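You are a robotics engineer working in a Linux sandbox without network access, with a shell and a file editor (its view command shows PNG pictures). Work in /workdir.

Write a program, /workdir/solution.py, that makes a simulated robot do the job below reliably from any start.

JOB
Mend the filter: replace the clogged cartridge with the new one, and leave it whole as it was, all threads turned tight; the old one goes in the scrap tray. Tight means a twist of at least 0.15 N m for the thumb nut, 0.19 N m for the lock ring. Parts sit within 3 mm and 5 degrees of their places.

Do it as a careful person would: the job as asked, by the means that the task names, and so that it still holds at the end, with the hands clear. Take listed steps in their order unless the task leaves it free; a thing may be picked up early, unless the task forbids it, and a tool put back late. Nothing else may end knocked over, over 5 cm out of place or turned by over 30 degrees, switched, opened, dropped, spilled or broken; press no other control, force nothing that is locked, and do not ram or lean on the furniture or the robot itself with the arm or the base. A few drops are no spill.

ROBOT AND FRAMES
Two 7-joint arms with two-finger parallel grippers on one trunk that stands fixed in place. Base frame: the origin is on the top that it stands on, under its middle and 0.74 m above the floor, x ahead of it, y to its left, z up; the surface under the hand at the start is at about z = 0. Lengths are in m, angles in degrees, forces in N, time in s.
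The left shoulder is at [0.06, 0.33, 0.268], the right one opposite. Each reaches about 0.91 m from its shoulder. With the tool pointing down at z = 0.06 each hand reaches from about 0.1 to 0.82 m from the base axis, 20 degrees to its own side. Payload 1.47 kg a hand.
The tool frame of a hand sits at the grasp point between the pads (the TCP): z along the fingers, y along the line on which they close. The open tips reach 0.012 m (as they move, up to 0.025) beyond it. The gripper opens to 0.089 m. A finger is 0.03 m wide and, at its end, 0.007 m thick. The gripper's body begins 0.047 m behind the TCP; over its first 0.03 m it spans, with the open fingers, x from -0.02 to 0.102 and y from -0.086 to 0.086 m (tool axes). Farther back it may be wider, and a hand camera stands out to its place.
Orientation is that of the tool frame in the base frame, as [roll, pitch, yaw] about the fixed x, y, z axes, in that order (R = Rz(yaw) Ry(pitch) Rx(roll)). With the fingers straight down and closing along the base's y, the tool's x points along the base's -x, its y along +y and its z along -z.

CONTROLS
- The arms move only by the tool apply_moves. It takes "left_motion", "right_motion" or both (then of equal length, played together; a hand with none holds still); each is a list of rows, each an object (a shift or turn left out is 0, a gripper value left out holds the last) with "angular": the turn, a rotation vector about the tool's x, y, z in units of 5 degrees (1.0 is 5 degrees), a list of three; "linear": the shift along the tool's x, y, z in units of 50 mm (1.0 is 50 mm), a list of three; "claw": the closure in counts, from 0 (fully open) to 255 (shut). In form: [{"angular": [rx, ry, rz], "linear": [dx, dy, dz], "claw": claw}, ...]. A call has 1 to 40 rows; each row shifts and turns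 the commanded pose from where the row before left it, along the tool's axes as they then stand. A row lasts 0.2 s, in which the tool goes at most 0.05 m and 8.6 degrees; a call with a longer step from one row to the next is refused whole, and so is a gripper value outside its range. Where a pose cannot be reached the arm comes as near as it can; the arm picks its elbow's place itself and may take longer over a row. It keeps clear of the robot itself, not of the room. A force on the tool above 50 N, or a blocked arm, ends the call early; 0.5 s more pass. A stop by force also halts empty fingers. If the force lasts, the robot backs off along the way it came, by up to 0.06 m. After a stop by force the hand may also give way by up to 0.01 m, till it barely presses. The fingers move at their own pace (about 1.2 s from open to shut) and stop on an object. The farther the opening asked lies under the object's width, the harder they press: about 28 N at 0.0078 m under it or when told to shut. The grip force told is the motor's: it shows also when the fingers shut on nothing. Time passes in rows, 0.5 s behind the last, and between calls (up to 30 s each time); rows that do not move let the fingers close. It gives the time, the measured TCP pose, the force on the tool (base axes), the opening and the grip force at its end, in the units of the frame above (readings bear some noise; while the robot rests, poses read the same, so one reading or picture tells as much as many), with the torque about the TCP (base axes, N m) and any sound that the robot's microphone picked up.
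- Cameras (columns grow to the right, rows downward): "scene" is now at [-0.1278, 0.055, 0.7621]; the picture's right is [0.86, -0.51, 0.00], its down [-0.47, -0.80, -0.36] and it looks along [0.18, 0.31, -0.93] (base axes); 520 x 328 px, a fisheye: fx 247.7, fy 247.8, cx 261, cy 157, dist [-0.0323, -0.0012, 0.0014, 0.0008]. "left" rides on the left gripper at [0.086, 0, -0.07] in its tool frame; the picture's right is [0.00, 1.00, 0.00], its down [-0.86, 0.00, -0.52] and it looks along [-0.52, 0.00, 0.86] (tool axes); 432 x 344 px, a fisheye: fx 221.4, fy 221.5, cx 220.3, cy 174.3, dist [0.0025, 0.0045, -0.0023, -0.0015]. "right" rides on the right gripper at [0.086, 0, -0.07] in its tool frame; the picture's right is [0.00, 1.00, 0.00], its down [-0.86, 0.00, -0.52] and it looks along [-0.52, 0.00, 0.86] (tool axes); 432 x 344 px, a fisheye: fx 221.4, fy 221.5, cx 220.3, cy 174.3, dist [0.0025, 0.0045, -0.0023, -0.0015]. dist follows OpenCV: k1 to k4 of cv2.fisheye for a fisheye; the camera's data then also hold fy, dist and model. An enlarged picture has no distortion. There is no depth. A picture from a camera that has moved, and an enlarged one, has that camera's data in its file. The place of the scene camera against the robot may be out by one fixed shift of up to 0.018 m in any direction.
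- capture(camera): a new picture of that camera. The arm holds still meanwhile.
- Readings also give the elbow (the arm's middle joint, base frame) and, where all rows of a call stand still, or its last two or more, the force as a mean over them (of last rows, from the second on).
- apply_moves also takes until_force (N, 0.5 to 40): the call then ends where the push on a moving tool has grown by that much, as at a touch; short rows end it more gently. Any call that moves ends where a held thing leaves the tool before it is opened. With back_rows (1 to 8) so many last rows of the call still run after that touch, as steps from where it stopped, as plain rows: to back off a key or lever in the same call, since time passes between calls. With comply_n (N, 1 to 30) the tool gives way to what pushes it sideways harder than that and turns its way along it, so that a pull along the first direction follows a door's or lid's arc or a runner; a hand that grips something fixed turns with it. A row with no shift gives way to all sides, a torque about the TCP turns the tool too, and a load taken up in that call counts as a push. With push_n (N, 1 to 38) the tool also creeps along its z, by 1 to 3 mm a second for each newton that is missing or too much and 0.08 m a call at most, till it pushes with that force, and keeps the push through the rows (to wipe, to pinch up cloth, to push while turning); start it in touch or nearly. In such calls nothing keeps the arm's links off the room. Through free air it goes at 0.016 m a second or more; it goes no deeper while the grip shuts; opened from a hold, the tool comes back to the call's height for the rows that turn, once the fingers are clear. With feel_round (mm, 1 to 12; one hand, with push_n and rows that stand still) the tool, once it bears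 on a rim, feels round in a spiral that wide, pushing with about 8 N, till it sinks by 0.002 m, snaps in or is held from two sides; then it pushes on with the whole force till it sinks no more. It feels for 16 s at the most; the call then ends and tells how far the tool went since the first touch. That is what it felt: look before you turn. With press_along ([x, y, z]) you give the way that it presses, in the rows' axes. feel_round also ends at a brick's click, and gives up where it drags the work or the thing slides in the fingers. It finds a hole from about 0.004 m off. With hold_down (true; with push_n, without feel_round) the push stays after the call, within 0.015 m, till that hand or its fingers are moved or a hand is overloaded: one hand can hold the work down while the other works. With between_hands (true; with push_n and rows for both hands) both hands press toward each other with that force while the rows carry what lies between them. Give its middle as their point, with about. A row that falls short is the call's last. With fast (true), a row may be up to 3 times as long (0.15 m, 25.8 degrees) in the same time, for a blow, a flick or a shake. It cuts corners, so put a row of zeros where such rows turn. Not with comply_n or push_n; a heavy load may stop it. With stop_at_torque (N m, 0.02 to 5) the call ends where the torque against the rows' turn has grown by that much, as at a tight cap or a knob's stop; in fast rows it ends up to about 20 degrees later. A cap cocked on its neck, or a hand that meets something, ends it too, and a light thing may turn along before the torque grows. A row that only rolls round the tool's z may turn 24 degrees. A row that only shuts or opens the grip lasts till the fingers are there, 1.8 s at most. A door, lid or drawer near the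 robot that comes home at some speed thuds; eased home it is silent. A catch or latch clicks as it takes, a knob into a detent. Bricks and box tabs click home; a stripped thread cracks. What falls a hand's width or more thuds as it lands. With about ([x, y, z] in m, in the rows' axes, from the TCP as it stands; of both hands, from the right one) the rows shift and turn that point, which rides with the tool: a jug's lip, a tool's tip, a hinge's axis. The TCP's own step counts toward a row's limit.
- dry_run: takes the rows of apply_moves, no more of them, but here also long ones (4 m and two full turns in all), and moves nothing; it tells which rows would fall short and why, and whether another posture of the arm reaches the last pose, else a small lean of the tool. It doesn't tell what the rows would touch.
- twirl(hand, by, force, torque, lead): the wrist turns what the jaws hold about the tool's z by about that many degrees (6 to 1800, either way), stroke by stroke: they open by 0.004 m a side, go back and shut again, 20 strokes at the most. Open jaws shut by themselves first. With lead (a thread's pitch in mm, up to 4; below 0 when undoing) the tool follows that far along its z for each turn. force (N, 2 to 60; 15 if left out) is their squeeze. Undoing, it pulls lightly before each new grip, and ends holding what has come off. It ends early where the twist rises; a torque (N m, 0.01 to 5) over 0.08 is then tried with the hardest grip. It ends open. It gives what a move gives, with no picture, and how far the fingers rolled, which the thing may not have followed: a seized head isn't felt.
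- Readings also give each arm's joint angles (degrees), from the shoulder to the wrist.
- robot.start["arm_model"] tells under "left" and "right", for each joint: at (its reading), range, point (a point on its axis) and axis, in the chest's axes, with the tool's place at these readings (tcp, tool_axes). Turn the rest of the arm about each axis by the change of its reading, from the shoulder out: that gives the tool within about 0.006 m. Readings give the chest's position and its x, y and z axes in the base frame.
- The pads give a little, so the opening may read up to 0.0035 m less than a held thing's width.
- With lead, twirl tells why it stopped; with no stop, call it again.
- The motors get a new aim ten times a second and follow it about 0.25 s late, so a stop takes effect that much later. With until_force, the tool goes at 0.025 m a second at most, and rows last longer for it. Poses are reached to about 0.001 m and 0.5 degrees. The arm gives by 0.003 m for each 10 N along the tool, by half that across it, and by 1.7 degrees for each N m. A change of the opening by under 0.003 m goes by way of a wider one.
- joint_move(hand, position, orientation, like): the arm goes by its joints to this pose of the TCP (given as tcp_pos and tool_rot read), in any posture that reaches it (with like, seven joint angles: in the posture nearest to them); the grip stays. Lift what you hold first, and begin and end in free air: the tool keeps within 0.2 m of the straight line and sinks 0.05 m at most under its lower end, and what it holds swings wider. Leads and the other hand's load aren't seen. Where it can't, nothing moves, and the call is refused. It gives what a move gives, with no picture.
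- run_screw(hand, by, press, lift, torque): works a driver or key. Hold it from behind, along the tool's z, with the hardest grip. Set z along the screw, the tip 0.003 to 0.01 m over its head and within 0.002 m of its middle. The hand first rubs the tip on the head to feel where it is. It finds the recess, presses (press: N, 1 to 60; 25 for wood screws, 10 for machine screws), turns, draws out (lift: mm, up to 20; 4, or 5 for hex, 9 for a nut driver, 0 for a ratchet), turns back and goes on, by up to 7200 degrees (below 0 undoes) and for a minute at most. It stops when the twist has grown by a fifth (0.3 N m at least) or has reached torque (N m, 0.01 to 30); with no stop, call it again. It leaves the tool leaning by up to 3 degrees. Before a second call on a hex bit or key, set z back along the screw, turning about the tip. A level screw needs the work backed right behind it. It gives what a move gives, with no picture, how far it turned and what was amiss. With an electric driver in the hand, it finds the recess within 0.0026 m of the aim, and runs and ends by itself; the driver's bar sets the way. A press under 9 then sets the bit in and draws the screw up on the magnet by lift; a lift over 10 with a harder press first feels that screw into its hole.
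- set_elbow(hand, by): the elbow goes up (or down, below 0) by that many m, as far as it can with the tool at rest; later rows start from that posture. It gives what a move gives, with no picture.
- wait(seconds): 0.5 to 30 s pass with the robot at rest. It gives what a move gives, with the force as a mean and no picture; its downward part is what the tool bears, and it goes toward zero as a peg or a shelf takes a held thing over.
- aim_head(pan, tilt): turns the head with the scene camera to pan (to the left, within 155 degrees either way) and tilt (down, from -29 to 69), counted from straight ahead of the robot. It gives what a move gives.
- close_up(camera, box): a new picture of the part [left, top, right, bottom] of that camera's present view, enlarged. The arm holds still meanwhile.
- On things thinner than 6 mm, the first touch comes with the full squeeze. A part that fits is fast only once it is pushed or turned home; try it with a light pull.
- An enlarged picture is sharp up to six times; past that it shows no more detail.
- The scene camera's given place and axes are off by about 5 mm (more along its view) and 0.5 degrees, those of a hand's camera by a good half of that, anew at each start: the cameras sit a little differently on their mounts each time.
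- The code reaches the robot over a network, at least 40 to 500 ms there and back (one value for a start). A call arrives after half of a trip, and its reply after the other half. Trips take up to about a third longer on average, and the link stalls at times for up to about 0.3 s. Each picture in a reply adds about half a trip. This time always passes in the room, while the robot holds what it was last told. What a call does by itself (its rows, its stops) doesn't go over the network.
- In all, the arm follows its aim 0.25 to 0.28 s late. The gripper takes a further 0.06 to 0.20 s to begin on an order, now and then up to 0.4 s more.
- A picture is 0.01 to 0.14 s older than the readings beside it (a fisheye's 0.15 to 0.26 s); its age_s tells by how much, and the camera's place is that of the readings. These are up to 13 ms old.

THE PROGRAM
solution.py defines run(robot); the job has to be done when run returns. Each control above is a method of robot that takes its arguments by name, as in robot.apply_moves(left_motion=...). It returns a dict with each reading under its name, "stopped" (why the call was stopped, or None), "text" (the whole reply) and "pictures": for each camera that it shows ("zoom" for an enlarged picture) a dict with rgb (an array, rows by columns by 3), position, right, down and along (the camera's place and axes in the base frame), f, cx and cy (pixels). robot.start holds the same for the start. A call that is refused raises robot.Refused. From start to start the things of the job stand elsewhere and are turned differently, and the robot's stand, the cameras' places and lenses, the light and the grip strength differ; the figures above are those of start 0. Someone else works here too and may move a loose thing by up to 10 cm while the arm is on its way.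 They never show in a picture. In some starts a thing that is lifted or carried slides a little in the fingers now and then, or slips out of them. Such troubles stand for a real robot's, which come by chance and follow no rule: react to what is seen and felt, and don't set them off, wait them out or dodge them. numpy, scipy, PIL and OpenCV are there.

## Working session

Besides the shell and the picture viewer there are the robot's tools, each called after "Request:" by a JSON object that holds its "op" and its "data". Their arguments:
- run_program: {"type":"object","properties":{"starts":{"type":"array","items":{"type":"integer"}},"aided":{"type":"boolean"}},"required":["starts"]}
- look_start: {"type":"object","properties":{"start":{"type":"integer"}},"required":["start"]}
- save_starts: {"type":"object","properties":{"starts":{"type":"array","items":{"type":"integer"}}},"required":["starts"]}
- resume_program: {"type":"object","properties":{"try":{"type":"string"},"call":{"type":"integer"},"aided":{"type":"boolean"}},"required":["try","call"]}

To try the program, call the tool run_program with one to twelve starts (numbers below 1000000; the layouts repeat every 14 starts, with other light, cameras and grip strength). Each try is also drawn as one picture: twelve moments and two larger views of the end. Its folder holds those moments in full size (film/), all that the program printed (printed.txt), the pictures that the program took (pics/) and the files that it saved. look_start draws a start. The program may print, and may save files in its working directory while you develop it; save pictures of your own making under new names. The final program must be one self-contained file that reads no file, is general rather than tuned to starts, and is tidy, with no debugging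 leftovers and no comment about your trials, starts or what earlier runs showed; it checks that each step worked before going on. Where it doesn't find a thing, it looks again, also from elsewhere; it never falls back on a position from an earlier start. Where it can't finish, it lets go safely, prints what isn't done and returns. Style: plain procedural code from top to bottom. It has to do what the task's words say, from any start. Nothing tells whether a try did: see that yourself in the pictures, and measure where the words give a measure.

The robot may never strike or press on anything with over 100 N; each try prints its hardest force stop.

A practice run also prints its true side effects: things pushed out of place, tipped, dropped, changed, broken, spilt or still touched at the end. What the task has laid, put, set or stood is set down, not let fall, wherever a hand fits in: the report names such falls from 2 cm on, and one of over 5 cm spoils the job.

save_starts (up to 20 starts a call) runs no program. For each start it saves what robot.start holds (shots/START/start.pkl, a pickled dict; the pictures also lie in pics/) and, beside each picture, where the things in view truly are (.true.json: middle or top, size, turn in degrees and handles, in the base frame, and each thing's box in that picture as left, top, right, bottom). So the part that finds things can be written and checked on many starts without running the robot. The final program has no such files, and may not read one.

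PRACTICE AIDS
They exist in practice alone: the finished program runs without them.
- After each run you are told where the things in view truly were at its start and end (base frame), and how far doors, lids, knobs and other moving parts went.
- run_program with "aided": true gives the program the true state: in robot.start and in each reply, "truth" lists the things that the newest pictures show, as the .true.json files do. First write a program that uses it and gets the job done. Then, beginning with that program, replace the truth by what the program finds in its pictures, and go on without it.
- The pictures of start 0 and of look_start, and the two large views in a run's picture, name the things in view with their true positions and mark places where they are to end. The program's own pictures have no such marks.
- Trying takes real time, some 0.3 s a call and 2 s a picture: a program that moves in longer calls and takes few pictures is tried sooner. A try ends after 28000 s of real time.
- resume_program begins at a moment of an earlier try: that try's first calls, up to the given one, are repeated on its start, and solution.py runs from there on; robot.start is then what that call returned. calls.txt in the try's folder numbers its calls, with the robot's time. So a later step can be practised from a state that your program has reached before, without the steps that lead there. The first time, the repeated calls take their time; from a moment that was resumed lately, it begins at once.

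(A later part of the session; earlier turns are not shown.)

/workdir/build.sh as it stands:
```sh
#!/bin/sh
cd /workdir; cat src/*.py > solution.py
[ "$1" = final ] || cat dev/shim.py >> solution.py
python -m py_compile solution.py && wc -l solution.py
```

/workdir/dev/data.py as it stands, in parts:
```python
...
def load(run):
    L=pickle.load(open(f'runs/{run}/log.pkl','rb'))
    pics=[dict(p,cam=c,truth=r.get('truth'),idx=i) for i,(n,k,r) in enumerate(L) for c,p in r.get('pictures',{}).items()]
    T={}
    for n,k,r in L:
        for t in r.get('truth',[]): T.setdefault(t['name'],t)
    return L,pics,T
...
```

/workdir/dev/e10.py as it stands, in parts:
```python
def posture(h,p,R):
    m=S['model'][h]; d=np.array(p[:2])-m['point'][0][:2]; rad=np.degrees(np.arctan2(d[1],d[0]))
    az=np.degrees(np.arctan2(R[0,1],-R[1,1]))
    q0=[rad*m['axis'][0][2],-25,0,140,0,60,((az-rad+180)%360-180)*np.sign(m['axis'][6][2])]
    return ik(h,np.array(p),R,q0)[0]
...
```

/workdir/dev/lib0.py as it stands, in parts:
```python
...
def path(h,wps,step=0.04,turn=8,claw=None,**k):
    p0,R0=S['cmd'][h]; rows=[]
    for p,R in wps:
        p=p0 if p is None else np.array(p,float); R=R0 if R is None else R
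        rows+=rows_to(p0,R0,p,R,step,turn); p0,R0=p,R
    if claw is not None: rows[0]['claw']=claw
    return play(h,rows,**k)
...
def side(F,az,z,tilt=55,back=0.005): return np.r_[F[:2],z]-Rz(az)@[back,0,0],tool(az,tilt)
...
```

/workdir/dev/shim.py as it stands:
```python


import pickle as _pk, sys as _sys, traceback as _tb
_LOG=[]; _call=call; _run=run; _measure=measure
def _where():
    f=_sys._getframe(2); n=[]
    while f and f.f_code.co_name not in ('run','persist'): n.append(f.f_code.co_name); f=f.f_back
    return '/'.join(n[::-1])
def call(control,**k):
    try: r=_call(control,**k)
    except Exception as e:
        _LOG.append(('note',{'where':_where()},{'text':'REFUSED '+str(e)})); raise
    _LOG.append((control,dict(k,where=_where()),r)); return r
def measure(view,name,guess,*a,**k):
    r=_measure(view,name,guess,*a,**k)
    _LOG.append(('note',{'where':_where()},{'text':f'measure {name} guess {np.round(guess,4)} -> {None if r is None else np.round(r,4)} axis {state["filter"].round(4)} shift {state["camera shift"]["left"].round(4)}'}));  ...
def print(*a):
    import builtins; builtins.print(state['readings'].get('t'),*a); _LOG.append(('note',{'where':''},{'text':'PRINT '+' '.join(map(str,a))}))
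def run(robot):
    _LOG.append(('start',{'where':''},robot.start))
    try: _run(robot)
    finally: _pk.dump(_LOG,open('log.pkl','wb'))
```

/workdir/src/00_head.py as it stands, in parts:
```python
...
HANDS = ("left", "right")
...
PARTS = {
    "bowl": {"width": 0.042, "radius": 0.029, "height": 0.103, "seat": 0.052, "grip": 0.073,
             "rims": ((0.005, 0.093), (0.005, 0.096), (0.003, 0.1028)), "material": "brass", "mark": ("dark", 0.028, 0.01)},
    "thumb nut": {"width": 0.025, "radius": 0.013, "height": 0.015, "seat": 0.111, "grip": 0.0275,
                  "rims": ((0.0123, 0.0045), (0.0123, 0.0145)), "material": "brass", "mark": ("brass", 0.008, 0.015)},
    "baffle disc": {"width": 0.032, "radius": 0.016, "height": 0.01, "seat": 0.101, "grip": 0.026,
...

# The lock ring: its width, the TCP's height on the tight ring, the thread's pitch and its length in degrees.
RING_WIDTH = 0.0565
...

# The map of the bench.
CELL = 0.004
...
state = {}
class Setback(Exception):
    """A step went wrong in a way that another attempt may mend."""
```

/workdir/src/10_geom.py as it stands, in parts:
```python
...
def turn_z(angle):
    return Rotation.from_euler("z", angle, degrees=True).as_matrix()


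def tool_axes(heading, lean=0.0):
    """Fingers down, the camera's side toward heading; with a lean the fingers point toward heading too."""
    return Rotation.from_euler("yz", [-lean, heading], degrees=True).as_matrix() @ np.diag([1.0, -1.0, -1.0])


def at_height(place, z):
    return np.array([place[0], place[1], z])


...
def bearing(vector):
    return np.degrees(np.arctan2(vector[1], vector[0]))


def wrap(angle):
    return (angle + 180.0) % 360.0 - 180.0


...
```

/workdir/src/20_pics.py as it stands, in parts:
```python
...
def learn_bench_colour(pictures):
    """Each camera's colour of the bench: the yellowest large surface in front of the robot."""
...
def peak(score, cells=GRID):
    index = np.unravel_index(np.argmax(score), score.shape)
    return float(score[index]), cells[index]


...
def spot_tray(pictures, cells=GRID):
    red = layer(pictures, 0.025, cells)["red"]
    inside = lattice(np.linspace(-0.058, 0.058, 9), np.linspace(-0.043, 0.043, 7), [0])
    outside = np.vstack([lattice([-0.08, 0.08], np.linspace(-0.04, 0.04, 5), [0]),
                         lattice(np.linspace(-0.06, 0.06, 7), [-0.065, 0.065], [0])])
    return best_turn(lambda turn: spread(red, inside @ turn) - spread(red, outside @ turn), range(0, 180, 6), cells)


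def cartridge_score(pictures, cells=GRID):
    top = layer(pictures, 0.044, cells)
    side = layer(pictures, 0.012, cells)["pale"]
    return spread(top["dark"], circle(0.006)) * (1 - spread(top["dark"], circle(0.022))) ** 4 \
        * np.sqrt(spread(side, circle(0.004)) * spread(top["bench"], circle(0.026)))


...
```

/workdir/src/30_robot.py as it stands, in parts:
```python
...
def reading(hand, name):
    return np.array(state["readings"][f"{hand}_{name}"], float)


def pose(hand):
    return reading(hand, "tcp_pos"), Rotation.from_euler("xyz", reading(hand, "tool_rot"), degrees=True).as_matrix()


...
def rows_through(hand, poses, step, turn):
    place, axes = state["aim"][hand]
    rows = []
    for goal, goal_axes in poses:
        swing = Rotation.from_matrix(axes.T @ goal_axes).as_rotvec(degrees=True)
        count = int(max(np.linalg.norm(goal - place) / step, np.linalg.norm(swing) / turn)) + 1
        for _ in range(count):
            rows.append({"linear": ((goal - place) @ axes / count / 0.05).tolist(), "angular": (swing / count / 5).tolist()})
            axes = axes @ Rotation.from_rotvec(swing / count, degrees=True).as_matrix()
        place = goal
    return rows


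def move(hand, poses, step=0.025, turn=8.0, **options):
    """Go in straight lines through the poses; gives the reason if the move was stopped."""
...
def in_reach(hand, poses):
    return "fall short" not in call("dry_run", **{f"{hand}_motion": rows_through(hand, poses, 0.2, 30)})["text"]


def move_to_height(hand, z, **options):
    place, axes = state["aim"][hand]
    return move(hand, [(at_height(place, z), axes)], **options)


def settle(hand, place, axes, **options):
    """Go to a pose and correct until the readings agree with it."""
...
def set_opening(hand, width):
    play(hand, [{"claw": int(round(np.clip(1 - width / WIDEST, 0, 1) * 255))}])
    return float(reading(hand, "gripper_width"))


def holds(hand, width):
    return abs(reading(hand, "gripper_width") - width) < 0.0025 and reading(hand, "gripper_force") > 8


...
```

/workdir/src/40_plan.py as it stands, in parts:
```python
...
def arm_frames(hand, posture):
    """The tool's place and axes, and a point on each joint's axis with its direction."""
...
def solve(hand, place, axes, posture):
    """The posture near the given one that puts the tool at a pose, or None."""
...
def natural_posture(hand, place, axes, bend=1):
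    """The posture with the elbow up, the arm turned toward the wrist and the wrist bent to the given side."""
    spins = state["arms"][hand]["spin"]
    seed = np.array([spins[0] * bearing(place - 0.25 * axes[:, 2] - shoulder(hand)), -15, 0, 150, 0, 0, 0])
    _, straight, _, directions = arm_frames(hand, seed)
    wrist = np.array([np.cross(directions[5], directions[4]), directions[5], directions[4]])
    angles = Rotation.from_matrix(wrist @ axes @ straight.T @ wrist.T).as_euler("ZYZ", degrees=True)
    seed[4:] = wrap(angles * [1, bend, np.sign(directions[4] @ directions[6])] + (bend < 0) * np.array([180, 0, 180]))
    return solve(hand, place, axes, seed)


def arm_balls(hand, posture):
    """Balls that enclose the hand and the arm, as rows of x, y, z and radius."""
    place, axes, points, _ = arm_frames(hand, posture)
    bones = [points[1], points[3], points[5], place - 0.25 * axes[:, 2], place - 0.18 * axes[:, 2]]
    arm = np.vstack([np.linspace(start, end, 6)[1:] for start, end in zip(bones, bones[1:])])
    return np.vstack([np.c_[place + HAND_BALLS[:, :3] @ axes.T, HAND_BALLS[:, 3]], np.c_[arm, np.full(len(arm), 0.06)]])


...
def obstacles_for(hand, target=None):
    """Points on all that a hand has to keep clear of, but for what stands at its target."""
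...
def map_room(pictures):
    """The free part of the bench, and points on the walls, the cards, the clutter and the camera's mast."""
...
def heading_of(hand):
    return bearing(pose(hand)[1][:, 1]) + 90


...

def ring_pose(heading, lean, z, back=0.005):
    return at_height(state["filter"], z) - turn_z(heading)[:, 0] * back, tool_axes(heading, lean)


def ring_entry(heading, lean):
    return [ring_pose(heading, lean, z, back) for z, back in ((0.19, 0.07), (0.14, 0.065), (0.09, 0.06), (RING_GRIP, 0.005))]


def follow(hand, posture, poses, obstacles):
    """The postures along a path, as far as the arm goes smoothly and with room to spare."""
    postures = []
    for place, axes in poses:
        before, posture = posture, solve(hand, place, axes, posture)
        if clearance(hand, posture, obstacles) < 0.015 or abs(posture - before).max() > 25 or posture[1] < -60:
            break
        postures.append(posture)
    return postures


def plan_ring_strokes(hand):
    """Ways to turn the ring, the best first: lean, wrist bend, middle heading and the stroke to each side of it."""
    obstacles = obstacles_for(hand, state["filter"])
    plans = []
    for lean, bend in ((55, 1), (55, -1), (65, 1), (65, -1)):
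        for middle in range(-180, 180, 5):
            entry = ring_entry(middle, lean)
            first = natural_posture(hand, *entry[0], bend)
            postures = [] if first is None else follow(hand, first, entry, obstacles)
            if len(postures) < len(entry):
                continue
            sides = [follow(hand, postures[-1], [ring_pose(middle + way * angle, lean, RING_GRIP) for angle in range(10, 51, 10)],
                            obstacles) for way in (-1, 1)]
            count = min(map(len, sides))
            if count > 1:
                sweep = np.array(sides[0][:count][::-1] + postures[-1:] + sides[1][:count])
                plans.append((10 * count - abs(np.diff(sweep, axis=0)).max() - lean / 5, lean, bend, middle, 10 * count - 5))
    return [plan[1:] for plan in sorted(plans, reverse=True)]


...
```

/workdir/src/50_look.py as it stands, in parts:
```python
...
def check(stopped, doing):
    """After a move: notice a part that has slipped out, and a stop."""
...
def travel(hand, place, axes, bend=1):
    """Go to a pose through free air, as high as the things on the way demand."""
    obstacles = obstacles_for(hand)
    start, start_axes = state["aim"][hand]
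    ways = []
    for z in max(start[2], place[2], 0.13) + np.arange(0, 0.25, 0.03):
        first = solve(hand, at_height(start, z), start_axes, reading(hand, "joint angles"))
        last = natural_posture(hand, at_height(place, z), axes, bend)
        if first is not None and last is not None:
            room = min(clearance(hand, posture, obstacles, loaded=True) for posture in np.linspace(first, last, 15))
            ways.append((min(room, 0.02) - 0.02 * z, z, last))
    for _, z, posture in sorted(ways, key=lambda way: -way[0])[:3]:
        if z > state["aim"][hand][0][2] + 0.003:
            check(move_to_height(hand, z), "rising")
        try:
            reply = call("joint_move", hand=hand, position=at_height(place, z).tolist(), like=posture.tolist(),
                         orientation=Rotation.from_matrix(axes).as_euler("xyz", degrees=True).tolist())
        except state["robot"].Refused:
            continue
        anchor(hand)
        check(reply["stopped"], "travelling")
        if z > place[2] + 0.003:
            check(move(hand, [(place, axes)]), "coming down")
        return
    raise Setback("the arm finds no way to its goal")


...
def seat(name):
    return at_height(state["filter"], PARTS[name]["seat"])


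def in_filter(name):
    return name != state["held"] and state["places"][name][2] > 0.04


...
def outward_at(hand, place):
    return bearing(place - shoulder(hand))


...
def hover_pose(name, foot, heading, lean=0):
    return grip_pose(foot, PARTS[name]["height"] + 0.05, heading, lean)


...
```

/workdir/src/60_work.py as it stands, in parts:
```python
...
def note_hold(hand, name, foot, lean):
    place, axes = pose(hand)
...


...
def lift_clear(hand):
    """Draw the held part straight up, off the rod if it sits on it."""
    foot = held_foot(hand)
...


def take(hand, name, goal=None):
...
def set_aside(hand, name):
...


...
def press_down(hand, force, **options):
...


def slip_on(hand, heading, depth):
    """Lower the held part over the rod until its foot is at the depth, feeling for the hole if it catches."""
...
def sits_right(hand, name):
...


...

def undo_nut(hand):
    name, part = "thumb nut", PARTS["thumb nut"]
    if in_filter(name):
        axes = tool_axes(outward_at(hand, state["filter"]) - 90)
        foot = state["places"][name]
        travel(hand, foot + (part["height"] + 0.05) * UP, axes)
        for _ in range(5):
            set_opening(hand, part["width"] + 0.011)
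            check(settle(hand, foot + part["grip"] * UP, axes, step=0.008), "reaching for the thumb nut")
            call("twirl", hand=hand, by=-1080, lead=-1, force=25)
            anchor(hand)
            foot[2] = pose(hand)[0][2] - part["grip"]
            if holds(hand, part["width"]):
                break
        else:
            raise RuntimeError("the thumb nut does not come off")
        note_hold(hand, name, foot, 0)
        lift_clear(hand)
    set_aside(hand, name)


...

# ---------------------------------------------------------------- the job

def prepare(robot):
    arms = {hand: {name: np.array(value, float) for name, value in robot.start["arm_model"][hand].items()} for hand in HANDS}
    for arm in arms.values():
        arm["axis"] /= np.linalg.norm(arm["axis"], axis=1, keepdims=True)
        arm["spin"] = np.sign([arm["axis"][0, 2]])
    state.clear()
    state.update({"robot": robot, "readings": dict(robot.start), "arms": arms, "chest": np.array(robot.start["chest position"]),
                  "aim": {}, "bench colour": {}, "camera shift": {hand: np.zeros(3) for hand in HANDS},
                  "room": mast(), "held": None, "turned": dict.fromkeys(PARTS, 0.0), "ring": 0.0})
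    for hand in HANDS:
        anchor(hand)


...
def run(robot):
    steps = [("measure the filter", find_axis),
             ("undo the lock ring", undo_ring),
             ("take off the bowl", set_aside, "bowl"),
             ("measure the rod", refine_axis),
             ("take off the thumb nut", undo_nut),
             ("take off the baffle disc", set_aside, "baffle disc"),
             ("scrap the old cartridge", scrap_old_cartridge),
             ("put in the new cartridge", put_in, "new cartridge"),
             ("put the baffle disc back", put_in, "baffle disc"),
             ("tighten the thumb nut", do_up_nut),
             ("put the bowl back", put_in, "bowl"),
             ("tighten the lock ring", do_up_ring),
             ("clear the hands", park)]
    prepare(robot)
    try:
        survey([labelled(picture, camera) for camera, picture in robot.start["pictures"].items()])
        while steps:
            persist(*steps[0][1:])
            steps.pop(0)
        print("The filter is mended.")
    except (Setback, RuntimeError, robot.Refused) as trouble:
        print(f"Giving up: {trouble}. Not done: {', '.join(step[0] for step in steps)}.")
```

View /workdir/pics/m.png

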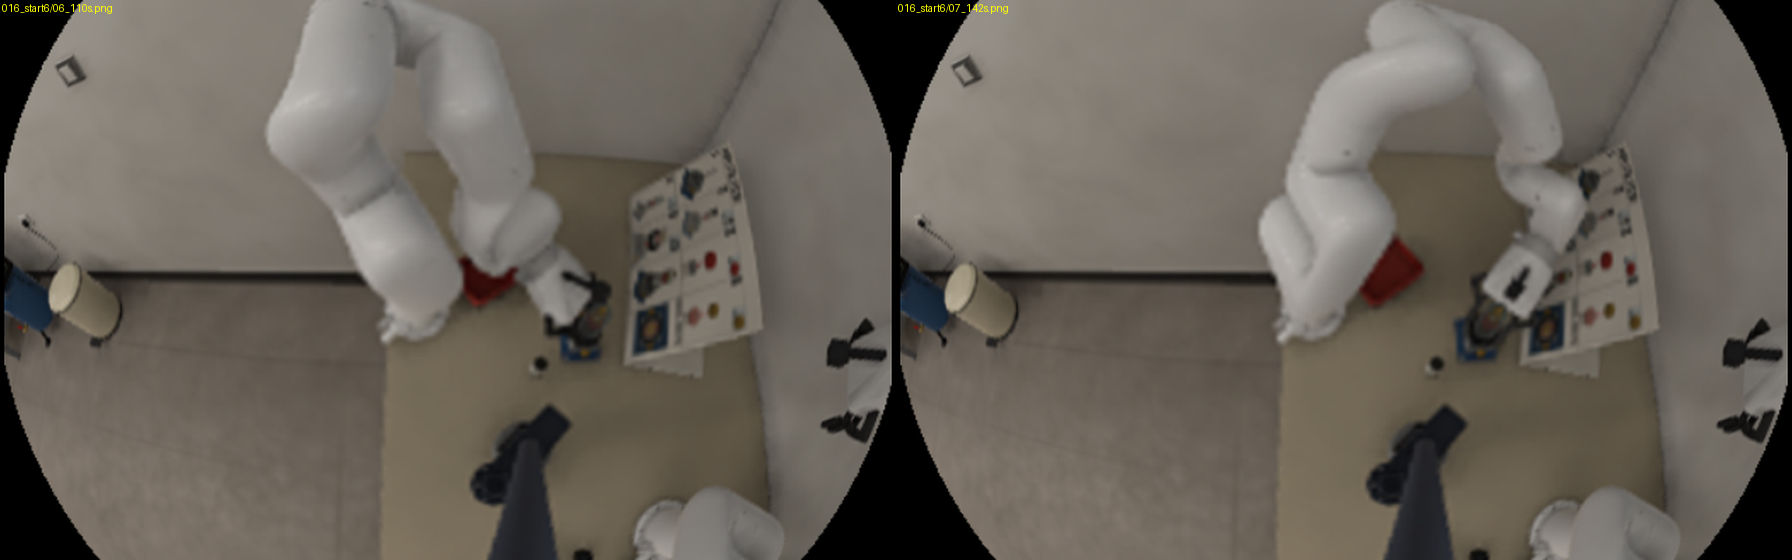

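```bash
cd /workdir && python - <<'EOF'
s=open('src/00_head.py').read()
a=s.index('# The lock ring: its'); b=s.index('# The map of the bench')
s=s[:a]+'''# The threads: the TCP's height on the tight part, the thread's length in degrees, the twist to tighten with,
# and the degrees per row while the part runs free.
THREADS = {
    "lock ring": {"width": 0.0565, "grip": 0.068, "pitch": 0.002, "length": 1080, "twist": 0.3, "pace": 6},
    "thumb nut": {"width": 0.025, "grip": 0.1385, "pitch": 0.001, "length": 2160, "twist": 0.22, "pace": 20},
}
RING_GRIP = THREADS["lock ring"]["grip"]
NUT_START = 0.1175

'''+s[b:]
open('src/00_head.py','w').write(s)

s=open('src/30_robot.py').read()
s=s.replace('''        count = int(max(np.linalg.norm(goal - place) / step, np.linalg.norm(swing) / turn)) + 1
''','''        count = int(max(np.linalg.norm(goal - place) / step, np.linalg.norm(swing) / turn)) + 1
''').replace(".as_rotvec(degrees=True)\n        count",".as_rotvec(degrees=True).round(6)\n        count")
open('src/30_robot.py','w').write(s)

s=open('src/40_plan.py').read()
s=s.replace('''    place, axes, points, _ = arm_frames(hand, posture)
    bones''','''    place, axes, points, directions = arm_frames(hand, posture)
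    bones''').replace('''zip(bones, bones[1:])])
''','''zip(bones, bones[1:])]
                    + [points[5] + np.outer([-0.04, 0.04], directions[5])])
''')
s=s.replace('''abs(posture - before).max() > 25 or posture[1] < -60:''','''abs(posture - before).max() > 25 or posture[3] > 167:''')
s=s.replace('''"""The postures along a path, as far as the arm goes smoothly and with room to spare."""''','''"""The postures along a path, as far as the arm goes smoothly, with room to spare and not tightly folded."""''')
s=s.replace("for angle in range(10, 51, 10)]","for angle in range(5, 46, 5)]").replace("if count > 1:","if count > 2:")
s=s.replace("(10 * count - abs(np.diff(sweep, axis=0)).max() - lean / 5, lean, bend, middle, 10 * count - 5)","(5 * count - abs(np.diff(sweep, axis=0)).max() - lean / 5, lean, bend, middle, 5 * count)")
s=s.replace('''def ring_pose(heading, lean, z, back=0.005):
    return at_height(state["filter"], z) - turn_z(heading)[:, 0] * back, tool_axes(heading, lean)''','''def axis_pose(heading, lean, z, back=0.0):
    """A pose for a grip on the filter's axis, or so far back from it."""
    axes = tool_axes(heading, lean)
    return at_height(state["filter"] - 0.006 * axes[:, 2] - back * turn_z(heading)[:, 0], z), axes''').replace("ring_pose(","axis_pose(").replace("((0.19, 0.07), (0.14, 0.065), (0.09, 0.06), (RING_GRIP, 0.005))","((0.19, 0.065), (0.14, 0.06), (0.09, 0.055), (RING_GRIP, 0))")
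s=s.replace('''    spins = state["arms"][hand]["spin"]
    seed = np.array([spins[0] * bearing(''','''    seed = np.array([state["arms"][hand]["axis"][0, 2] * bearing(''')
open('src/40_plan.py','w').write(s)

s=open('src/50_look.py').read()
s=s.replace('''        first = solve(hand, at_height(start, z), start_axes, reading(hand, "joint angles"))
        last = natural_posture(hand, at_height(place, z), axes, bend)
        if first is not None and last is not None:
''','''        risen = solve(hand, at_height(start, z), start_axes, first)
        first, last = first if risen is None else risen, natural_posture(hand, at_height(place, z), axes, bend)
        if last is not None:
''').replace('''    ways = []
''','''    first, ways = reading(hand, "joint angles"), []
''')
open('src/50_look.py','w').write(s)

s=open('src/60_work.py').read()
s=s.replace('''        arm["spin"] = np.sign([arm["axis"][0, 2]])\n''','').replace('"ring": 0.0})','"undone": dict.fromkeys(THREADS, 0.0)})')
a=s.index('def undo_nut'); b=s.index('# ---------------------------------------------------------------- the job')
s=s[:a]+'''def thread_height(name):
    thread = THREADS[name]
    return thread["grip"] + np.clip(state["undone"][name], 0, thread["length"]) / 360 * thread["pitch"]


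def arc(start, end, lean, low, high, pace):
    count = int(abs(end - start) / pace) + 2
    return [axis_pose(heading, lean, z) for heading, z in np.linspace([start, low], [end, high], count)]


def stroke(hand, name, stance, way, pace, twist):
    """Swing back, grip the ring or nut and turn it once (way 1 undoes); gives the angle and the reason of a stop."""
    thread, (lean, middle, half), z = THREADS[name], stance, thread_height(name)
    start, end = middle - way * half, middle + way * half
    set_opening(hand, thread["width"] + 0.011)
    swing = arc(middle + wrap(heading_of(hand) - middle), start, lean, z, z, thread["pace"] + 2)
    check(move(hand, swing, turn=thread["pace"] + 2.5) or move(hand, swing[-1:]), "swinging back")
    set_opening(hand, thread["width"] - 0.009)
    if not holds(hand, thread["width"]):
        raise Setback(f"the fingers did not get hold of the {name}")
    rise = way * 2 * half / 360 * thread["pitch"] - (0.0006 if way < 0 else 0)
    stopped = move(hand, arc(start, end, lean, z, z + rise, pace), turn=pace + 2, stop_at_torque=twist)
    turned = wrap(heading_of(hand) - middle) + way * half
    state["undone"][name] += turned
    return abs(turned), stopped


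def is_free(hand):
    """Try the held ring or nut with a light pull."""
    before = pose(hand)[0][2]
    stopped = move_to_height(hand, state["aim"][hand][0][2] + 0.005, step=0.001, until_force=7)
    return not stopped and pose(hand)[0][2] - before > 0.0035


def unscrew(hand, name, stance):
    """Undo stroke by stroke; True with the part held just above its thread, False if the arm should start afresh."""
    thread, postures = THREADS[name], []
    while state["undone"][name] < 2 * thread["length"]:
        check(stroke(hand, name, stance, 1, thread["pace"], 4 * thread["twist"])[1], f"undoing the {name}")
        if state["undone"][name] > thread["length"] and is_free(hand):
            return True
        postures.append(reading(hand, "joint angles"))
        if abs(postures[-1] - postures[0]).max() > 10:
            return False
    raise RuntimeError(f"the {name} does not come free")


def screw_down(hand, name, stance):
    """Do up stroke by stroke; True once the twist is met twice in a row, False if the arm should start afresh."""
    thread, postures, met = THREADS[name], [], False
    while state["undone"][name] > -thread["length"]:
        pace = 2 if met else 4 if state["undone"][name] < 2 * stance[2] + 60 else thread["pace"]
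        turned, stopped = stroke(hand, name, stance, -1, pace, thread["twist"])
        if met and stopped and turned < 12:
            return True
        met = bool(stopped)
        if not met:
            postures.append(reading(hand, "joint angles"))
            if abs(postures[-1] - postures[0]).max() > 10:
                return False
    raise RuntimeError(f"the {name} does not get tight")


def reach_nut(hand):
    """Put the open fingers beside the nut; gives the lean, the middle heading and the stroke to each side."""
    middle = outward_at(hand, state["filter"])
    set_opening(hand, THREADS["thumb nut"]["width"] + 0.018)
    travel(hand, *hover_pose("thumb nut", seat("thumb nut"), middle))
    check(settle(hand, *axis_pose(middle, 0, thread_height("thumb nut")), step=0.005, until_force=6), "reaching for the nut")
    return 0, middle, NUT_STROKE


def undo_nut(hand):
    name = "thumb nut"
    if in_filter(name):
        while not unscrew(hand, name, reach_nut(hand)):
            pass
        note_hold(hand, name, at_height(state["filter"], pose(hand)[0][2] - PARTS[name]["grip"]), 0)
        lift_clear(hand)
    set_aside(hand, name)


def start_nut(hand):
    name = "thumb nut"
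    take(hand, name)
    slip_on(hand, outward_at(hand, state["filter"]) + NUT_STROKE, NUT_START)
    press_down(hand, 5)
    state["held"], state["places"][name], state["undone"][name] = None, seat(name), THREADS[name]["length"]


def do_up_nut(hand):
    name, stance = "thumb nut", (0, outward_at(hand, state["filter"]), NUT_STROKE)
    while not screw_down(hand, name, stance):
        reach_nut(hand)
    set_opening(hand, PARTS[name]["width"] + 0.018)
    move(hand, [hover_pose(name, seat(name), heading_of(hand))], step=0.012)
    if not sits_right(hand, name):
        raise RuntimeError("the thumb nut jams before it is home")


def reach_ring(hand):
    """Put the open fingers beside the ring; gives the lean, the middle heading and the stroke to each side."""
    z = thread_height("lock ring")
    for lean, bend, middle, half in plan_ring_strokes(hand)[:24:3]:
        entry = ring_entry(middle, lean)
        travel(hand, *entry[0], bend)
        if in_reach(hand, entry + arc(middle, middle - half, lean, z, z, 12) + arc(middle - half, middle + half, lean, z, z, 12)):
            set_opening(hand, THREADS["lock ring"]["width"] + 0.016)
            check(move(hand, entry[1:-1]), "nearing the ring")
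            check(move(hand, [axis_pose(middle, lean, z)], step=0.005, until_force=8), "reaching for the ring")
            return lean, middle, half
    raise Setback("the arm cannot get at the lock ring")


def leave_ring(hand, stance):
    lean, middle, _ = stance
    z = thread_height("lock ring")
    if pose(hand)[0][2] > z + 0.003:
        move_to_height(hand, z, step=0.001, until_force=3)
    set_opening(hand, THREADS["lock ring"]["width"] + 0.016)
    back = arc(middle + wrap(heading_of(hand) - middle), middle, lean, z, z, 7)
    check(move(hand, back + ring_entry(middle, lean)[-2::-1]), "leaving the ring")


def work_ring(hand, turning):
    done = False
    while not done:
        stance = reach_ring(hand)
        try:
            done = turning(hand, "lock ring", stance)
        finally:
            leave_ring(hand, stance)


'''+s[b:]
s=s.replace('undo_ring),','work_ring, unscrew),').replace('do_up_ring),','work_ring, screw_down),').replace('''             ("tighten the thumb nut"''','''             ("put the thumb nut back", start_nut),
             ("tighten the thumb nut"''')
open('src/60_work.py','w').write(s)
s=open('src/00_head.py').read()
s=s.replace("NUT_START = 0.1175\n","NUT_START = 0.1175\nNUT_STROKE = 3 * 360 / 14\n")
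open('src/00_head.py','w').write(s)
EOF
./build.sh; cat > dev/t_plan.py <<'EOF'
import sys,time; sys.path.insert(0,'dev')
from data import *
for f in sorted(glob.glob('src/*.py')): exec(open(f).read())
def setup(run):
    L,P,T=load(run[5:]); P=[dict(p,camera=p['cam']) for p in P if p['cam']!='zoom'][:13]
    class R: start=L[0][2]
    prepare(R)
    for n,k,r in L[:30]: state['readings'].update(r)
    learn_bench_colour(P)
    state['filter']=at_height(T['lock ring']['centre'],0); state['tray']=spot_tray(P)[1:]; state['places']={n:seat(n) for n in PARTS}; state['places']['new cartridge']=at_height(peak(cartridge_score(P))[1],0)
    map_room(P); return L,P,T
if __name__=='__main__':
  for run in sorted(glob.glob('runs/015_*')):
    setup(run); t=time.time(); print(run[9:],[[(l*b,a,s) for l,b,a,s in plan_ring_strokes(h)][:3] for h in HANDS],round(time.time()-t,1))
EOF
python dev/t_plan.py
```

```text
1174 solution.py
start0 [[(-55, 85, 20), (-55, -85, 20), (-55, 80, 15)], []] 2.0
start1 [[(-55, 85, 20), (-55, 80, 15)], []] 2.0
start10 [[(55, -145, 40), (55, -150, 35), (55, -140, 35)], []] 2.1
start11 [[(55, -130, 25), (55, -135, 20), (55, -125, 20)], []] 1.7
start12 [[(55, -145, 35), (55, -140, 35), (55, -150, 30)], []] 1.7
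start18 [[(-55, -95, 25), (-55, -90, 25), (-55, -100, 20)], []] 2.0
start3 [[(-55, -95, 25), (-55, -90, 25), (-55, 85, 20)], []] 2.1
start5 [[(55, 50, 20), (55, -125, 20), (55, 45, 20)], []] 1.9
start6 [[(55, -145, 35), (55, -140, 35), (55, -150, 30)], []] 1.9
start8 [[(55, 45, 35), (55, -125, 30), (55, 50, 25)], []] 2.0
```

```bash
cd /workdir && cat > dev/t_lim.py <<'EOF'
exec(open('dev/t_plan.py').read().split("if __name__")[0])
for run,l,b,m in (('runs/015_start1',55,-1,85),('runs/015_start11',55,1,-130),('runs/015_start5',55,1,50),('runs/015_start5',55,-1,50)):
    setup(run); h='left'; ob=obstacles_for(h,state['filter']); q0=natural_posture(h,*axis_pose(m,l,RING_GRIP),b); print(run,b)
    for way in (-1,1):
        q=q0
        for a in range(0,50,10):
            q=solve(h,*axis_pose(m+way*a,l,RING_GRIP),q)
            if q is None: print('   none'); break
            B=arm_balls(h,q); d,ix=ob.query(B[:,:3]); i=np.argmin(d-B[:,3])
            if a>10: print('  ',m+way*a,q.round().astype(int),round(d[i]-B[i,3],3),i,len(B),ob.data[ix[i]].round(2))
EOF
python dev/t_lim.py
```

```text
runs/015_start1 -1
   65 [ 65  34   3 140 135 -60  -3] 0.021 33 34 [0.08 0.03 0.1 ]
   55 [ 71  32   4 147 129 -57   1] 0.015 33 34 [0.08 0.03 0.1 ]
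   45 [ 76  30   5 154 122 -55   6] 0.011 32 34 [0.08 0.03 0.1 ]
   105 [ 47  43  -1 117 156 -72 -10] 0.063 6 34 [0.4  0.26 0.04]
   115 [ 41  45   0 113 160 -75  -9] 0.056 6 34 [0.43 0.25 0.07]
   none
runs/015_start11 1
   -150 [  41   12    3  143   60   64 -153] 0.021 2 34 [ 0.27 -0.07  0.09]
   -160 [  41   16    3  136   52   69 -153] 0.014 2 34 [ 0.26 -0.08  0.09]
   -170 [  42   20    4  130   44   73 -154] 0.01 2 34 [ 0.24 -0.09  0.09]
   -110 [  45   -3    7  164  107   47 -157] 0.039 6 34 [0.08 0.03 0.1 ]
   -100 [  47   -7   10  167  124   43 -160] 0.024 6 34 [0.08 0.03 0.1 ]
   none
runs/015_start5 1
   30 [ 76  -1  -1 161 -63  62 158] 0.051 29 34 [0.08 0.03 0.1 ]
   20 [ 76  -6   0 167 -72  59 158] 0.06 29 34 [0.08 0.03 0.1 ]
   10 [ 76 -12  -1 173 -82  56 157] 0.06 10 34 [0.12 0.18 0.04]
   none
runs/015_start5 -1
   30 [ 87  33   2 144 120 -58  -2] -0.012 21 34 [0.06 0.03 0.1 ]
   20 [ 92  30   2 153 112 -55   4] -0.012 32 34 [0.06 0.03 0.1 ]
   10 [ 97  29   2 162 101 -53  13] 0.02 32 34 [0.03 0.03 0.1 ]
   70 [ 69  44   1 115 146 -72 -14] 0.053 33 34 [ 0.08 -0.03  0.1 ]
   80 [ 65  47   0 109 151 -76 -14] 0.096 33 34 [ 0.08 -0.03  0.1 ]
   90 [ 62  49  -1 104 157 -79 -13] 0.093 4 34 [0.34 0.26 0.04]
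```

```bash
cd /workdir && sed -i 's/if count > 2:/if count > 1:/' src/40_plan.py && ./build.sh
```

```text
1174 solution.py
```

Request:
{"op": "run_program", "data": {"starts": [1,6,8,12], "aided": true}}

```text
start 1: the program ran to its end; ended at 47 s after 35 calls; force stops 0; side effects: none; picture: runs/017_start1/film.png
truly, at the start (base frame, m): cartridge middle [0.205, 0.36, 0.022], turned 71.0 degrees; baffle disc middle [0.277, 0.26, 0.106], turned -90.0 degrees; filter bowl middle [0.277, 0.26, 0.104], turned -90.0 degrees; thumb nut middle [0.277, 0.26, 0.118], turned -90.0 degrees; lock ring middle [0.277, 0.26, 0.053], turned -90.0 degrees; clogged cartridge middle [0.277, 0.26, 0.079], turned -90.0 degrees; scrap tray top [0.148, 0.493, 0.004], turned -103.0 degrees; filter leaflet middle [0.458, 0.377, 0.133], turned -79.0 degrees; round locating stop middle [0.259, -0.16, 0.014], turned -90.0 degrees; spacer sleeve middle [0.329, -0.205, 0.016], turned -90.0 degrees; rest pad middle [0.261, -0.219, 0.006], turned -90.0 degrees
truly, at the end (base frame, m): cartridge middle [0.205, 0.36, 0.022], turned 71.0 degrees; baffle disc middle [0.277, 0.26, 0.106], turned -90.0 degrees; filter bowl middle [0.277, 0.26, 0.104], turned -90.0 degrees; thumb nut middle [0.277, 0.26, 0.118], turned -90.0 degrees; lock ring middle [0.277, 0.26, 0.053], turned -90.0 degrees; clogged cartridge middle [0.277, 0.26, 0.079], turned -90.0 degrees; scrap tray top [0.148, 0.493, 0.004], turned -103.0 degrees; filter leaflet middle [0.458, 0.377, 0.133], turned -79.0 degrees; scrap tray middle [0.148, 0.493, 0.018], turned -103.0 degrees; spacer sleeve middle [0.329, -0.265, 0.016], turned -90.0 degrees; rest pad middle [0.261, -0.277, 0.006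], turned -90.0 degrees; spacer sleeve middle [0.329, -0.205, 0.016], turned -90.0 degrees; rest pad middle [0.261, -0.219, 0.006], turned -90.0 degrees; round locating stop middle [0.259, -0.16, 0.014], turned -90.0 degrees; pine rail blank middle [0.184, -0.203, 0.01], turned -90.0 degrees; jig leaflet middle [0.555, -0.495, 0.133], turned -90.0 degrees
46.3 Trying again: the arm finds no way to its goal.
46.3 Trying again: the arm finds no way to its goal.
46.3 Trying again: the arm finds no way to its goal.
46.3 Trying again: the arm finds no way to its goal.
46.3 Giving up: the arm finds no way to its goal. Not done: undo the lock ring, take off the bowl, measure the rod, take off the thumb nut, take off the baffle disc, scrap the old cartridge, put in the new cartridge, put the baffle disc back, put the thumb nut back, tighten the thumb nut, put the bowl back, tighten the lock ring, clear the hands.

start 6: the program ran to its end; ended at 954 s after 524 calls; force stops 0; side effects: filter nut is still touched; picture: runs/017_start6/film.png
truly, at the start (base frame, m): cartridge middle [0.134, 0.082, 0.022], turned -13.0 degrees; baffle disc middle [0.238, 0.059, 0.106], turned -135.0 degrees; filter bowl middle [0.238, 0.059, 0.104], turned -135.0 degrees; thumb nut middle [0.238, 0.059, 0.118], turned -135.0 degrees; lock ring middle [0.238, 0.059, 0.053], turned -135.0 degrees; clogged cartridge middle [0.238, 0.059, 0.079], turned -135.0 degrees; scrap tray top [0.214, 0.282, 0.004], turned 171.0 degrees; filter leaflet middle [0.489, -0.013, 0.133], turned -148.0 degrees; scrap tray middle [0.214, 0.282, 0.018], turned 171.0 degrees
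truly, at the end (base frame, m): cartridge middle [0.239, 0.059, 0.079], turned -14.0 degrees; filter bowl middle [0.163, -0.049, 0.052], turned -137.0 degrees; thumb nut middle [0.238, 0.059, 0.118], turned -22.0 degrees; lock ring middle [0.163, -0.05, 0.009], turned -93.0 degrees; clogged cartridge middle [0.222, 0.279, 0.026], turned 31.0 degrees; scrap tray top [0.214, 0.282, 0.004], turned 171.0 degrees; scrap tray middle [0.214, 0.282, 0.018], turned 171.0 degrees; filter leaflet middle [0.489, -0.013, 0.133], turned -148.0 degrees; round locating stop middle [-0.071, -0.226, 0.014], turned -135.0 degrees
257.0 Trying again: stopped while lifting: stopped in row 4 (left hand): the force on the tool changed by as much as was asked; the commanded pose now lies on the row's line, as far along as the tool got.
954.2 Giving up: the thumb nut does not get tight. Not done: tighten the thumb nut, put the bowl back, tighten the lock ring, clear the hands.

start 8: the program ran to its end; ended at 904 s after 504 calls; force stops 1, the hardest at 50 N; side effects: filter nut is still touched; picture: runs/017_start8/film.png
truly, at the start (base frame, m): cartridge middle [0.264, 0.229, 0.022], turned 44.0 degrees; baffle disc middle [0.277, 0.11, 0.106], turned -90.0 degrees; filter bowl middle [0.277, 0.11, 0.104], turned -90.0 degrees; thumb nut middle [0.277, 0.11, 0.118], turned -90.0 degrees; lock ring middle [0.277, 0.11, 0.053], turned -90.0 degrees; clogged cartridge middle [0.277, 0.11, 0.079], turned -90.0 degrees; scrap tray top [0.264, 0.379, 0.004], turned -86.0 degrees; filter leaflet middle [0.538, 0.196, 0.133], turned -85.0 degrees; scrap tray middle [0.264, 0.379, 0.018], turned -86.0 degrees
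truly, at the end (base frame, m): cartridge middle [0.277, 0.109, 0.079], turned 28.0 degrees; filter bowl middle [0.153, 0.073, 0.052], turned -90.0 degrees; thumb nut middle [0.277, 0.11, 0.118], turned 17.0 degrees; lock ring middle [0.154, 0.073, 0.009], turned -49.0 degrees; clogged cartridge middle [0.269, 0.376, 0.026], turned 117.0 degrees; scrap tray top [0.264, 0.379, 0.004], turned -86.0 degrees; filter leaflet middle [0.538, 0.196, 0.133], turned -85.0 degrees; scrap tray middle [0.264, 0.379, 0.018], turned -86.0 degrees; round locating stop middle [0.259, -0.31, 0.014], turned -90.0 degrees; spacer sleeve middle [0.329, -0.355, 0.016], turned -90.0 degrees; rest pad middle [0.261, -0.369, 0.006], turned -90.0 degrees; spacer sleeve middle [0.329, -0.415, 0.016], turned -90.0 degrees; pine rail blank middle [0.184, -0.353, 0.01], turned -90.0 degrees; rest pad middle [0.261, -0.427, 0.006], turned -90.0 degrees
231.0 Trying again: stopped while lifting: stopped in row 5 (left hand): the force on the tool changed by as much as was asked; the commanded pose now lies on the row's line, as far along as the tool got.
232.3 Trying again: stopped while rising: stopped in row 3 (left hand): the force on the tool passed its limit at 50 N (the readings are from after the stop); the commanded pose is now the measured one.
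904.1 Giving up: the thumb nut does not get tight. Not done: tighten the thumb nut, put the bowl back, tighten the lock ring, clear the hands.

start 12: the program ran to its end; ended at 466 s after 285 calls; force stops 0; side effects: filter baffle is still touched; picture: runs/017_start12/film.png
truly, at the start (base frame, m): cartridge middle [0.256, 0.262, 0.022], turned 41.0 degrees; baffle disc middle [0.238, 0.059, 0.106], turned -135.0 degrees; filter bowl middle [0.238, 0.059, 0.104], turned -135.0 degrees; thumb nut middle [0.238, 0.059, 0.118], turned -135.0 degrees; lock ring middle [0.238, 0.059, 0.053], turned -135.0 degrees; clogged cartridge middle [0.238, 0.059, 0.079], turned -135.0 degrees; scrap tray top [0.402, 0.218, 0.004], turned -130.0 degrees; filter leaflet middle [0.488, -0.014, 0.133], turned -119.0 degrees; scrap tray middle [0.402, 0.218, 0.018], turned -130.0 degrees
truly, at the end (base frame, m): cartridge middle [0.256, 0.262, 0.022], turned 41.0 degrees; baffle disc middle [0.108, -0.12, 0.214], turned 90.0 degrees; filter bowl middle [0.208, -0.068, 0.052], turned -135.0 degrees; thumb nut middle [0.358, 0.07, 0.008], turned 23.0 degrees; lock ring middle [0.209, -0.068, 0.009], turned -92.0 degrees; clogged cartridge middle [0.238, 0.059, 0.079], turned -135.0 degrees; scrap tray top [0.402, 0.218, 0.004], turned -130.0 degrees; round locating stop middle [-0.071, -0.226, 0.014], turned -135.0 degrees; spacer sleeve middle [-0.054, -0.307, 0.016], turned -135.0 degrees; rest pad middle [-0.112, -0.269, 0.006], turned -135.0 degrees; pine rail blank middle [-0.155, -0.203, 0.01], turned -135.0 degrees; spacer sleeve middle [-0.096, -0.349, 0.016], turned -135.0 degrees; rest pad middle [-0.153, -0.31, 0.006], turned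 -135.0 degrees; filter leaflet middle [0.488, -0.014, 0.133], turned -119.0 degrees
459.0 Trying again: stopped while coming down: out of reach.
460.9 Trying again: stopped while coming down: out of reach.
462.6 Trying again: stopped while coming down: out of reach.
464.4 Trying again: stopped while coming down: out of reach.
466.2 Giving up: stopped while coming down: out of reach. Not done: take off the baffle disc, scrap the old cartridge, put in the new cartridge, put the baffle disc back, put the thumb nut back, tighten the thumb nut, put the bowl back, tighten the lock ring, clear the hands.
```

```bash
cd /workdir && python dev/trace.py 017_start1 44 47 | cut -c1-300 | head -5; echo; python dev/trace.py 017_start8 205 240 "lock ring" | cut -c1-200; echo;  python dev/trace.py 017_start12 452 460 J | cut -c1-200; echo; python dev/trace.py 017_start6 750 900 "thumb nut" | grep -v set_opening | cut -c1-190 | awk 'NR<16 || /\[/ || /STOP/'
```

```text
32 45 travel p279.9,263.9,215.3 y86 F-0,1,-0 Tz0.00 w89.1
     PRINT Trying again: the arm finds no way to its goal.
     PRINT Trying again: the arm finds no way to its goal.
     PRINT Trying again: the arm finds no way to its goal.
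     PRINT Trying again: the arm finds no way to its goal.

122 208 unscrew/stroke p275.6,103.7,74.0 y81 F2,-2,0 Tz0.00 w56.8 [lock r [0.277, 0.11, 0.059] y-53.0 t0]
123 210 unscrew/is_free/move_to_height p275.5,104.2,79.0 y80 F-0,-0,1 Tz0.00 w56.8 [lock r [0.277, 0.111, 0.064] y-53.0 t0]
124 211 leave_ring/move_to_height p275.9,103.4,74.0 y80 F1,-1,0 Tz-0.06 w56.8 STOP stopped in row 5 (left hand): the force on the tool changed by as much [lock r [0.277, 0.11, 0.059] y-53.0 t0]
125 213 leave_ring/set_opening p276.2,104.7,74.0 y80 F1,-0,-1 Tz-0.02 w71.9
126 216 leave_ring p226.3,60.6,190.5 y45 F0,-0,0 Tz0.02 w71.9
127 218 ake/approach/travel/move_to_height p226.1,61.7,234.9 y45 F0,-1,-1 Tz0.01 w71.9
128 219 take/approach/travel p276.3,108.9,234.4 y45 F-0,0,0 Tz-0.03 w71.9
129 220 take/approach/travel p276.6,109.7,204.8 y45 F0,0,-0 Tz0.00 w71.9
130 221 take/approach/set_opening p276.6,109.7,204.9 y45 F1,0,-1 Tz0.00 w64.2
     measure bowl guess [0.2765 0.1095 0.052 ] -> [0.2769 0.1111 0.052 ] axis [0.2765 0.1095 0.    ] shift [ 0.0008 -0.0011  0.0032]
133 225 take/settle p277.2,109.5,125.3 y45 F0,-0,-1 Tz0.00 w64.2
134 226 take/settle p277.3,109.6,125.5 y45 F1,-0,0 Tz-0.02 w64.2
135 227 take/settle p275.6,109.3,125.4 y45 F-0,0,1 Tz0.00 w64.2
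136 228 take/settle p276.5,109.4,125.4 y45 F-1,-0,-0 Tz0.00 w64.2
137 230 take/set_opening p276.6,109.4,125.4 y45 F1,0,1 Tz-0.03 w40.5
138 231 take/lift_clear/move_to_height p275.8,109.9,131.6 y45 F0,-0,-1 Tz-0.01 w40.5 STOP stopped in row 5 (left hand): the force on the tool changed by as much
     PRINT Trying again: stopped while lifting: stopped in row 5 (left hand): the force on the tool changed by as much as was asked; the commanded pose now lies on the row's line, as far along as the 
139 232 stand_at/travel/move_to_height p275.9,110.5,140.0 y45 F1,-1,-2 Tz0.01 w40.9 STOP stopped in row 3 (left hand): the force on the tool passed its limit a [lock r [0.277, 0.11, 0.059] y-51.0 t0]
     PRINT Trying again: stopped while rising: stopped in row 3 (left hand): the force on the tool passed its limit at 50 N (the readings are from after the stop); the commanded pose is now the measur
140 234 stand_at/travel/move_to_height p275.3,111.6,229.5 y45 F-1,0,-0 Tz-0.01 w40.9 [lock r [0.277, 0.111, 0.146] y-49.0 t1]
141 235 stand_at/travel p151.5,71.6,230.5 y45 F0,0,-0 Tz0.00 w40.9 [lock r [0.153, 0.071, 0.147] y-49.0 t1]
142 237 stand_at/travel p152.0,71.9,134.0 y45 F-0,-0,-2 Tz0.02 w40.9 [lock r [0.153, 0.073, 0.05] y-49.0 t1]
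143 239 stand_at p152.4,72.9,85.9 y45 F0,0,-0 Tz0.02 w40.9 [lock r [0.154, 0.073, 0.009] y-49.0 t0]

272 453 take/lift_clear/move_to_height p237.6,58.8,173.0 y20 F-0,-0,-0 Tz-0.04 w32.0 J54,-25,3,150,2,54,76
273 454 stand_at/travel/move_to_height p237.4,59.0,233.0 y20 F-0,0,-1 Tz0.00 w32.0 J55,-29,2,143,1,66,76
     REFUSED it found no way there; nothing moved
274 455 stand_at/travel/move_to_height p237.8,58.7,262.8 y20 F-0,-0,1 Tz0.01 w32.0 J54,-30,2,139,1,71,76
275 458 stand_at/travel p108.4,-119.5,263.3 y-114 F-1,0,-2 Tz0.00 w32.0 J77,-4,6,116,0,68,-31
276 459 stand_at/travel p108.0,-119.7,233.6 y-114 F-1,-0,-0 Tz0.04 w32.0 J77,-3,7,120,0,64,-31 OOR
     PRINT Trying again: stopped while coming down: out of reach.

456 751 screw_down/stroke p238.8,57.7,139.6 y21 F0,0,-0 Tz-0.02 w35.6 [thumb  [0.238, 0.059, 0.118] y12.0 t0]
457 751 screw_down/stroke p238.9,58.2,138.8 y20 F0,-0,0 Tz0.00 w35.6
459 761 screw_down/stroke p239.1,59.4,138.5 y-134 F0,1,-0 Tz0.21 w24.7 [thumb  [0.238, 0.059, 0.118] y-4.0 t0]
461 765 screw_down/stroke p239.4,58.9,138.7 y20 F-0,0,1 Tz0.01 w35.7
462 766 screw_down/stroke p239.4,58.9,138.7 y20 F-0,-0,-0 Tz-0.01 w35.7
464 776 screw_down/stroke p239.0,59.4,138.5 y-134 F1,-0,1 Tz0.15 w24.8 [thumb  [0.238, 0.059, 0.118] y-6.0 t0]
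466 779 screw_down/stroke p238.2,58.3,139.6 y20 F0,1,-0 Tz0.00 w35.4
467 780 screw_down/stroke p238.4,58.8,139.3 y20 F-0,-1,0 Tz-0.01 w35.4
469 791 screw_down/stroke p238.8,59.2,136.3 y-134 F0,-1,0 Tz0.09 w24.4 [thumb  [0.238, 0.059, 0.118] y-8.0 t0]
471 795 screw_down/stroke p238.9,58.5,139.8 y21 F-1,0,0 Tz0.02 w36.4
472 796 screw_down/stroke p238.9,58.8,139.7 y20 F0,1,0 Tz-0.01 w36.4
474 806 screw_down/stroke p238.1,58.5,138.5 y-134 F-1,0,-0 Tz0.12 w24.4 [thumb  [0.238, 0.059, 0.118] y-10.0 t0]
476 810 screw_down/stroke p238.0,58.5,138.9 y21 F-0,-0,-0 Tz0.01 w35.5
477 810 screw_down/stroke p238.4,58.9,139.2 y20 F0,-1,-0 Tz-0.01 w35.5
479 821 screw_down/stroke p239.1,59.4,137.0 y-134 F2,-0,-1 Tz0.12 w24.6 [thumb  [0.238, 0.059, 0.118] y-12.0 t0]
484 835 screw_down/stroke p238.9,59.3,138.5 y-134 F-4,2,1 Tz0.14 w24.9 [thumb  [0.238, 0.059, 0.118] y-13.0 t0]
489 850 screw_down/stroke p237.9,58.4,138.2 y-134 F0,-1,-0 Tz0.04 w24.9 [thumb  [0.238, 0.059, 0.118] y-15.0 t0]
494 865 screw_down/stroke p238.7,59.4,138.3 y-134 F-0,1,0 Tz0.17 w24.8 [thumb  [0.238, 0.059, 0.118] y-16.0 t0]
499 880 screw_down/stroke p238.7,59.0,138.6 y-134 F0,1,1 Tz0.13 w24.5 [thumb  [0.238, 0.059, 0.118] y-17.0 t0]
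504 895 screw_down/stroke p238.6,59.0,138.0 y-134 F-1,-2,0 Tz0.12 w24.9 [thumb  [0.238, 0.059, 0.118] y-18.0 t0]
```

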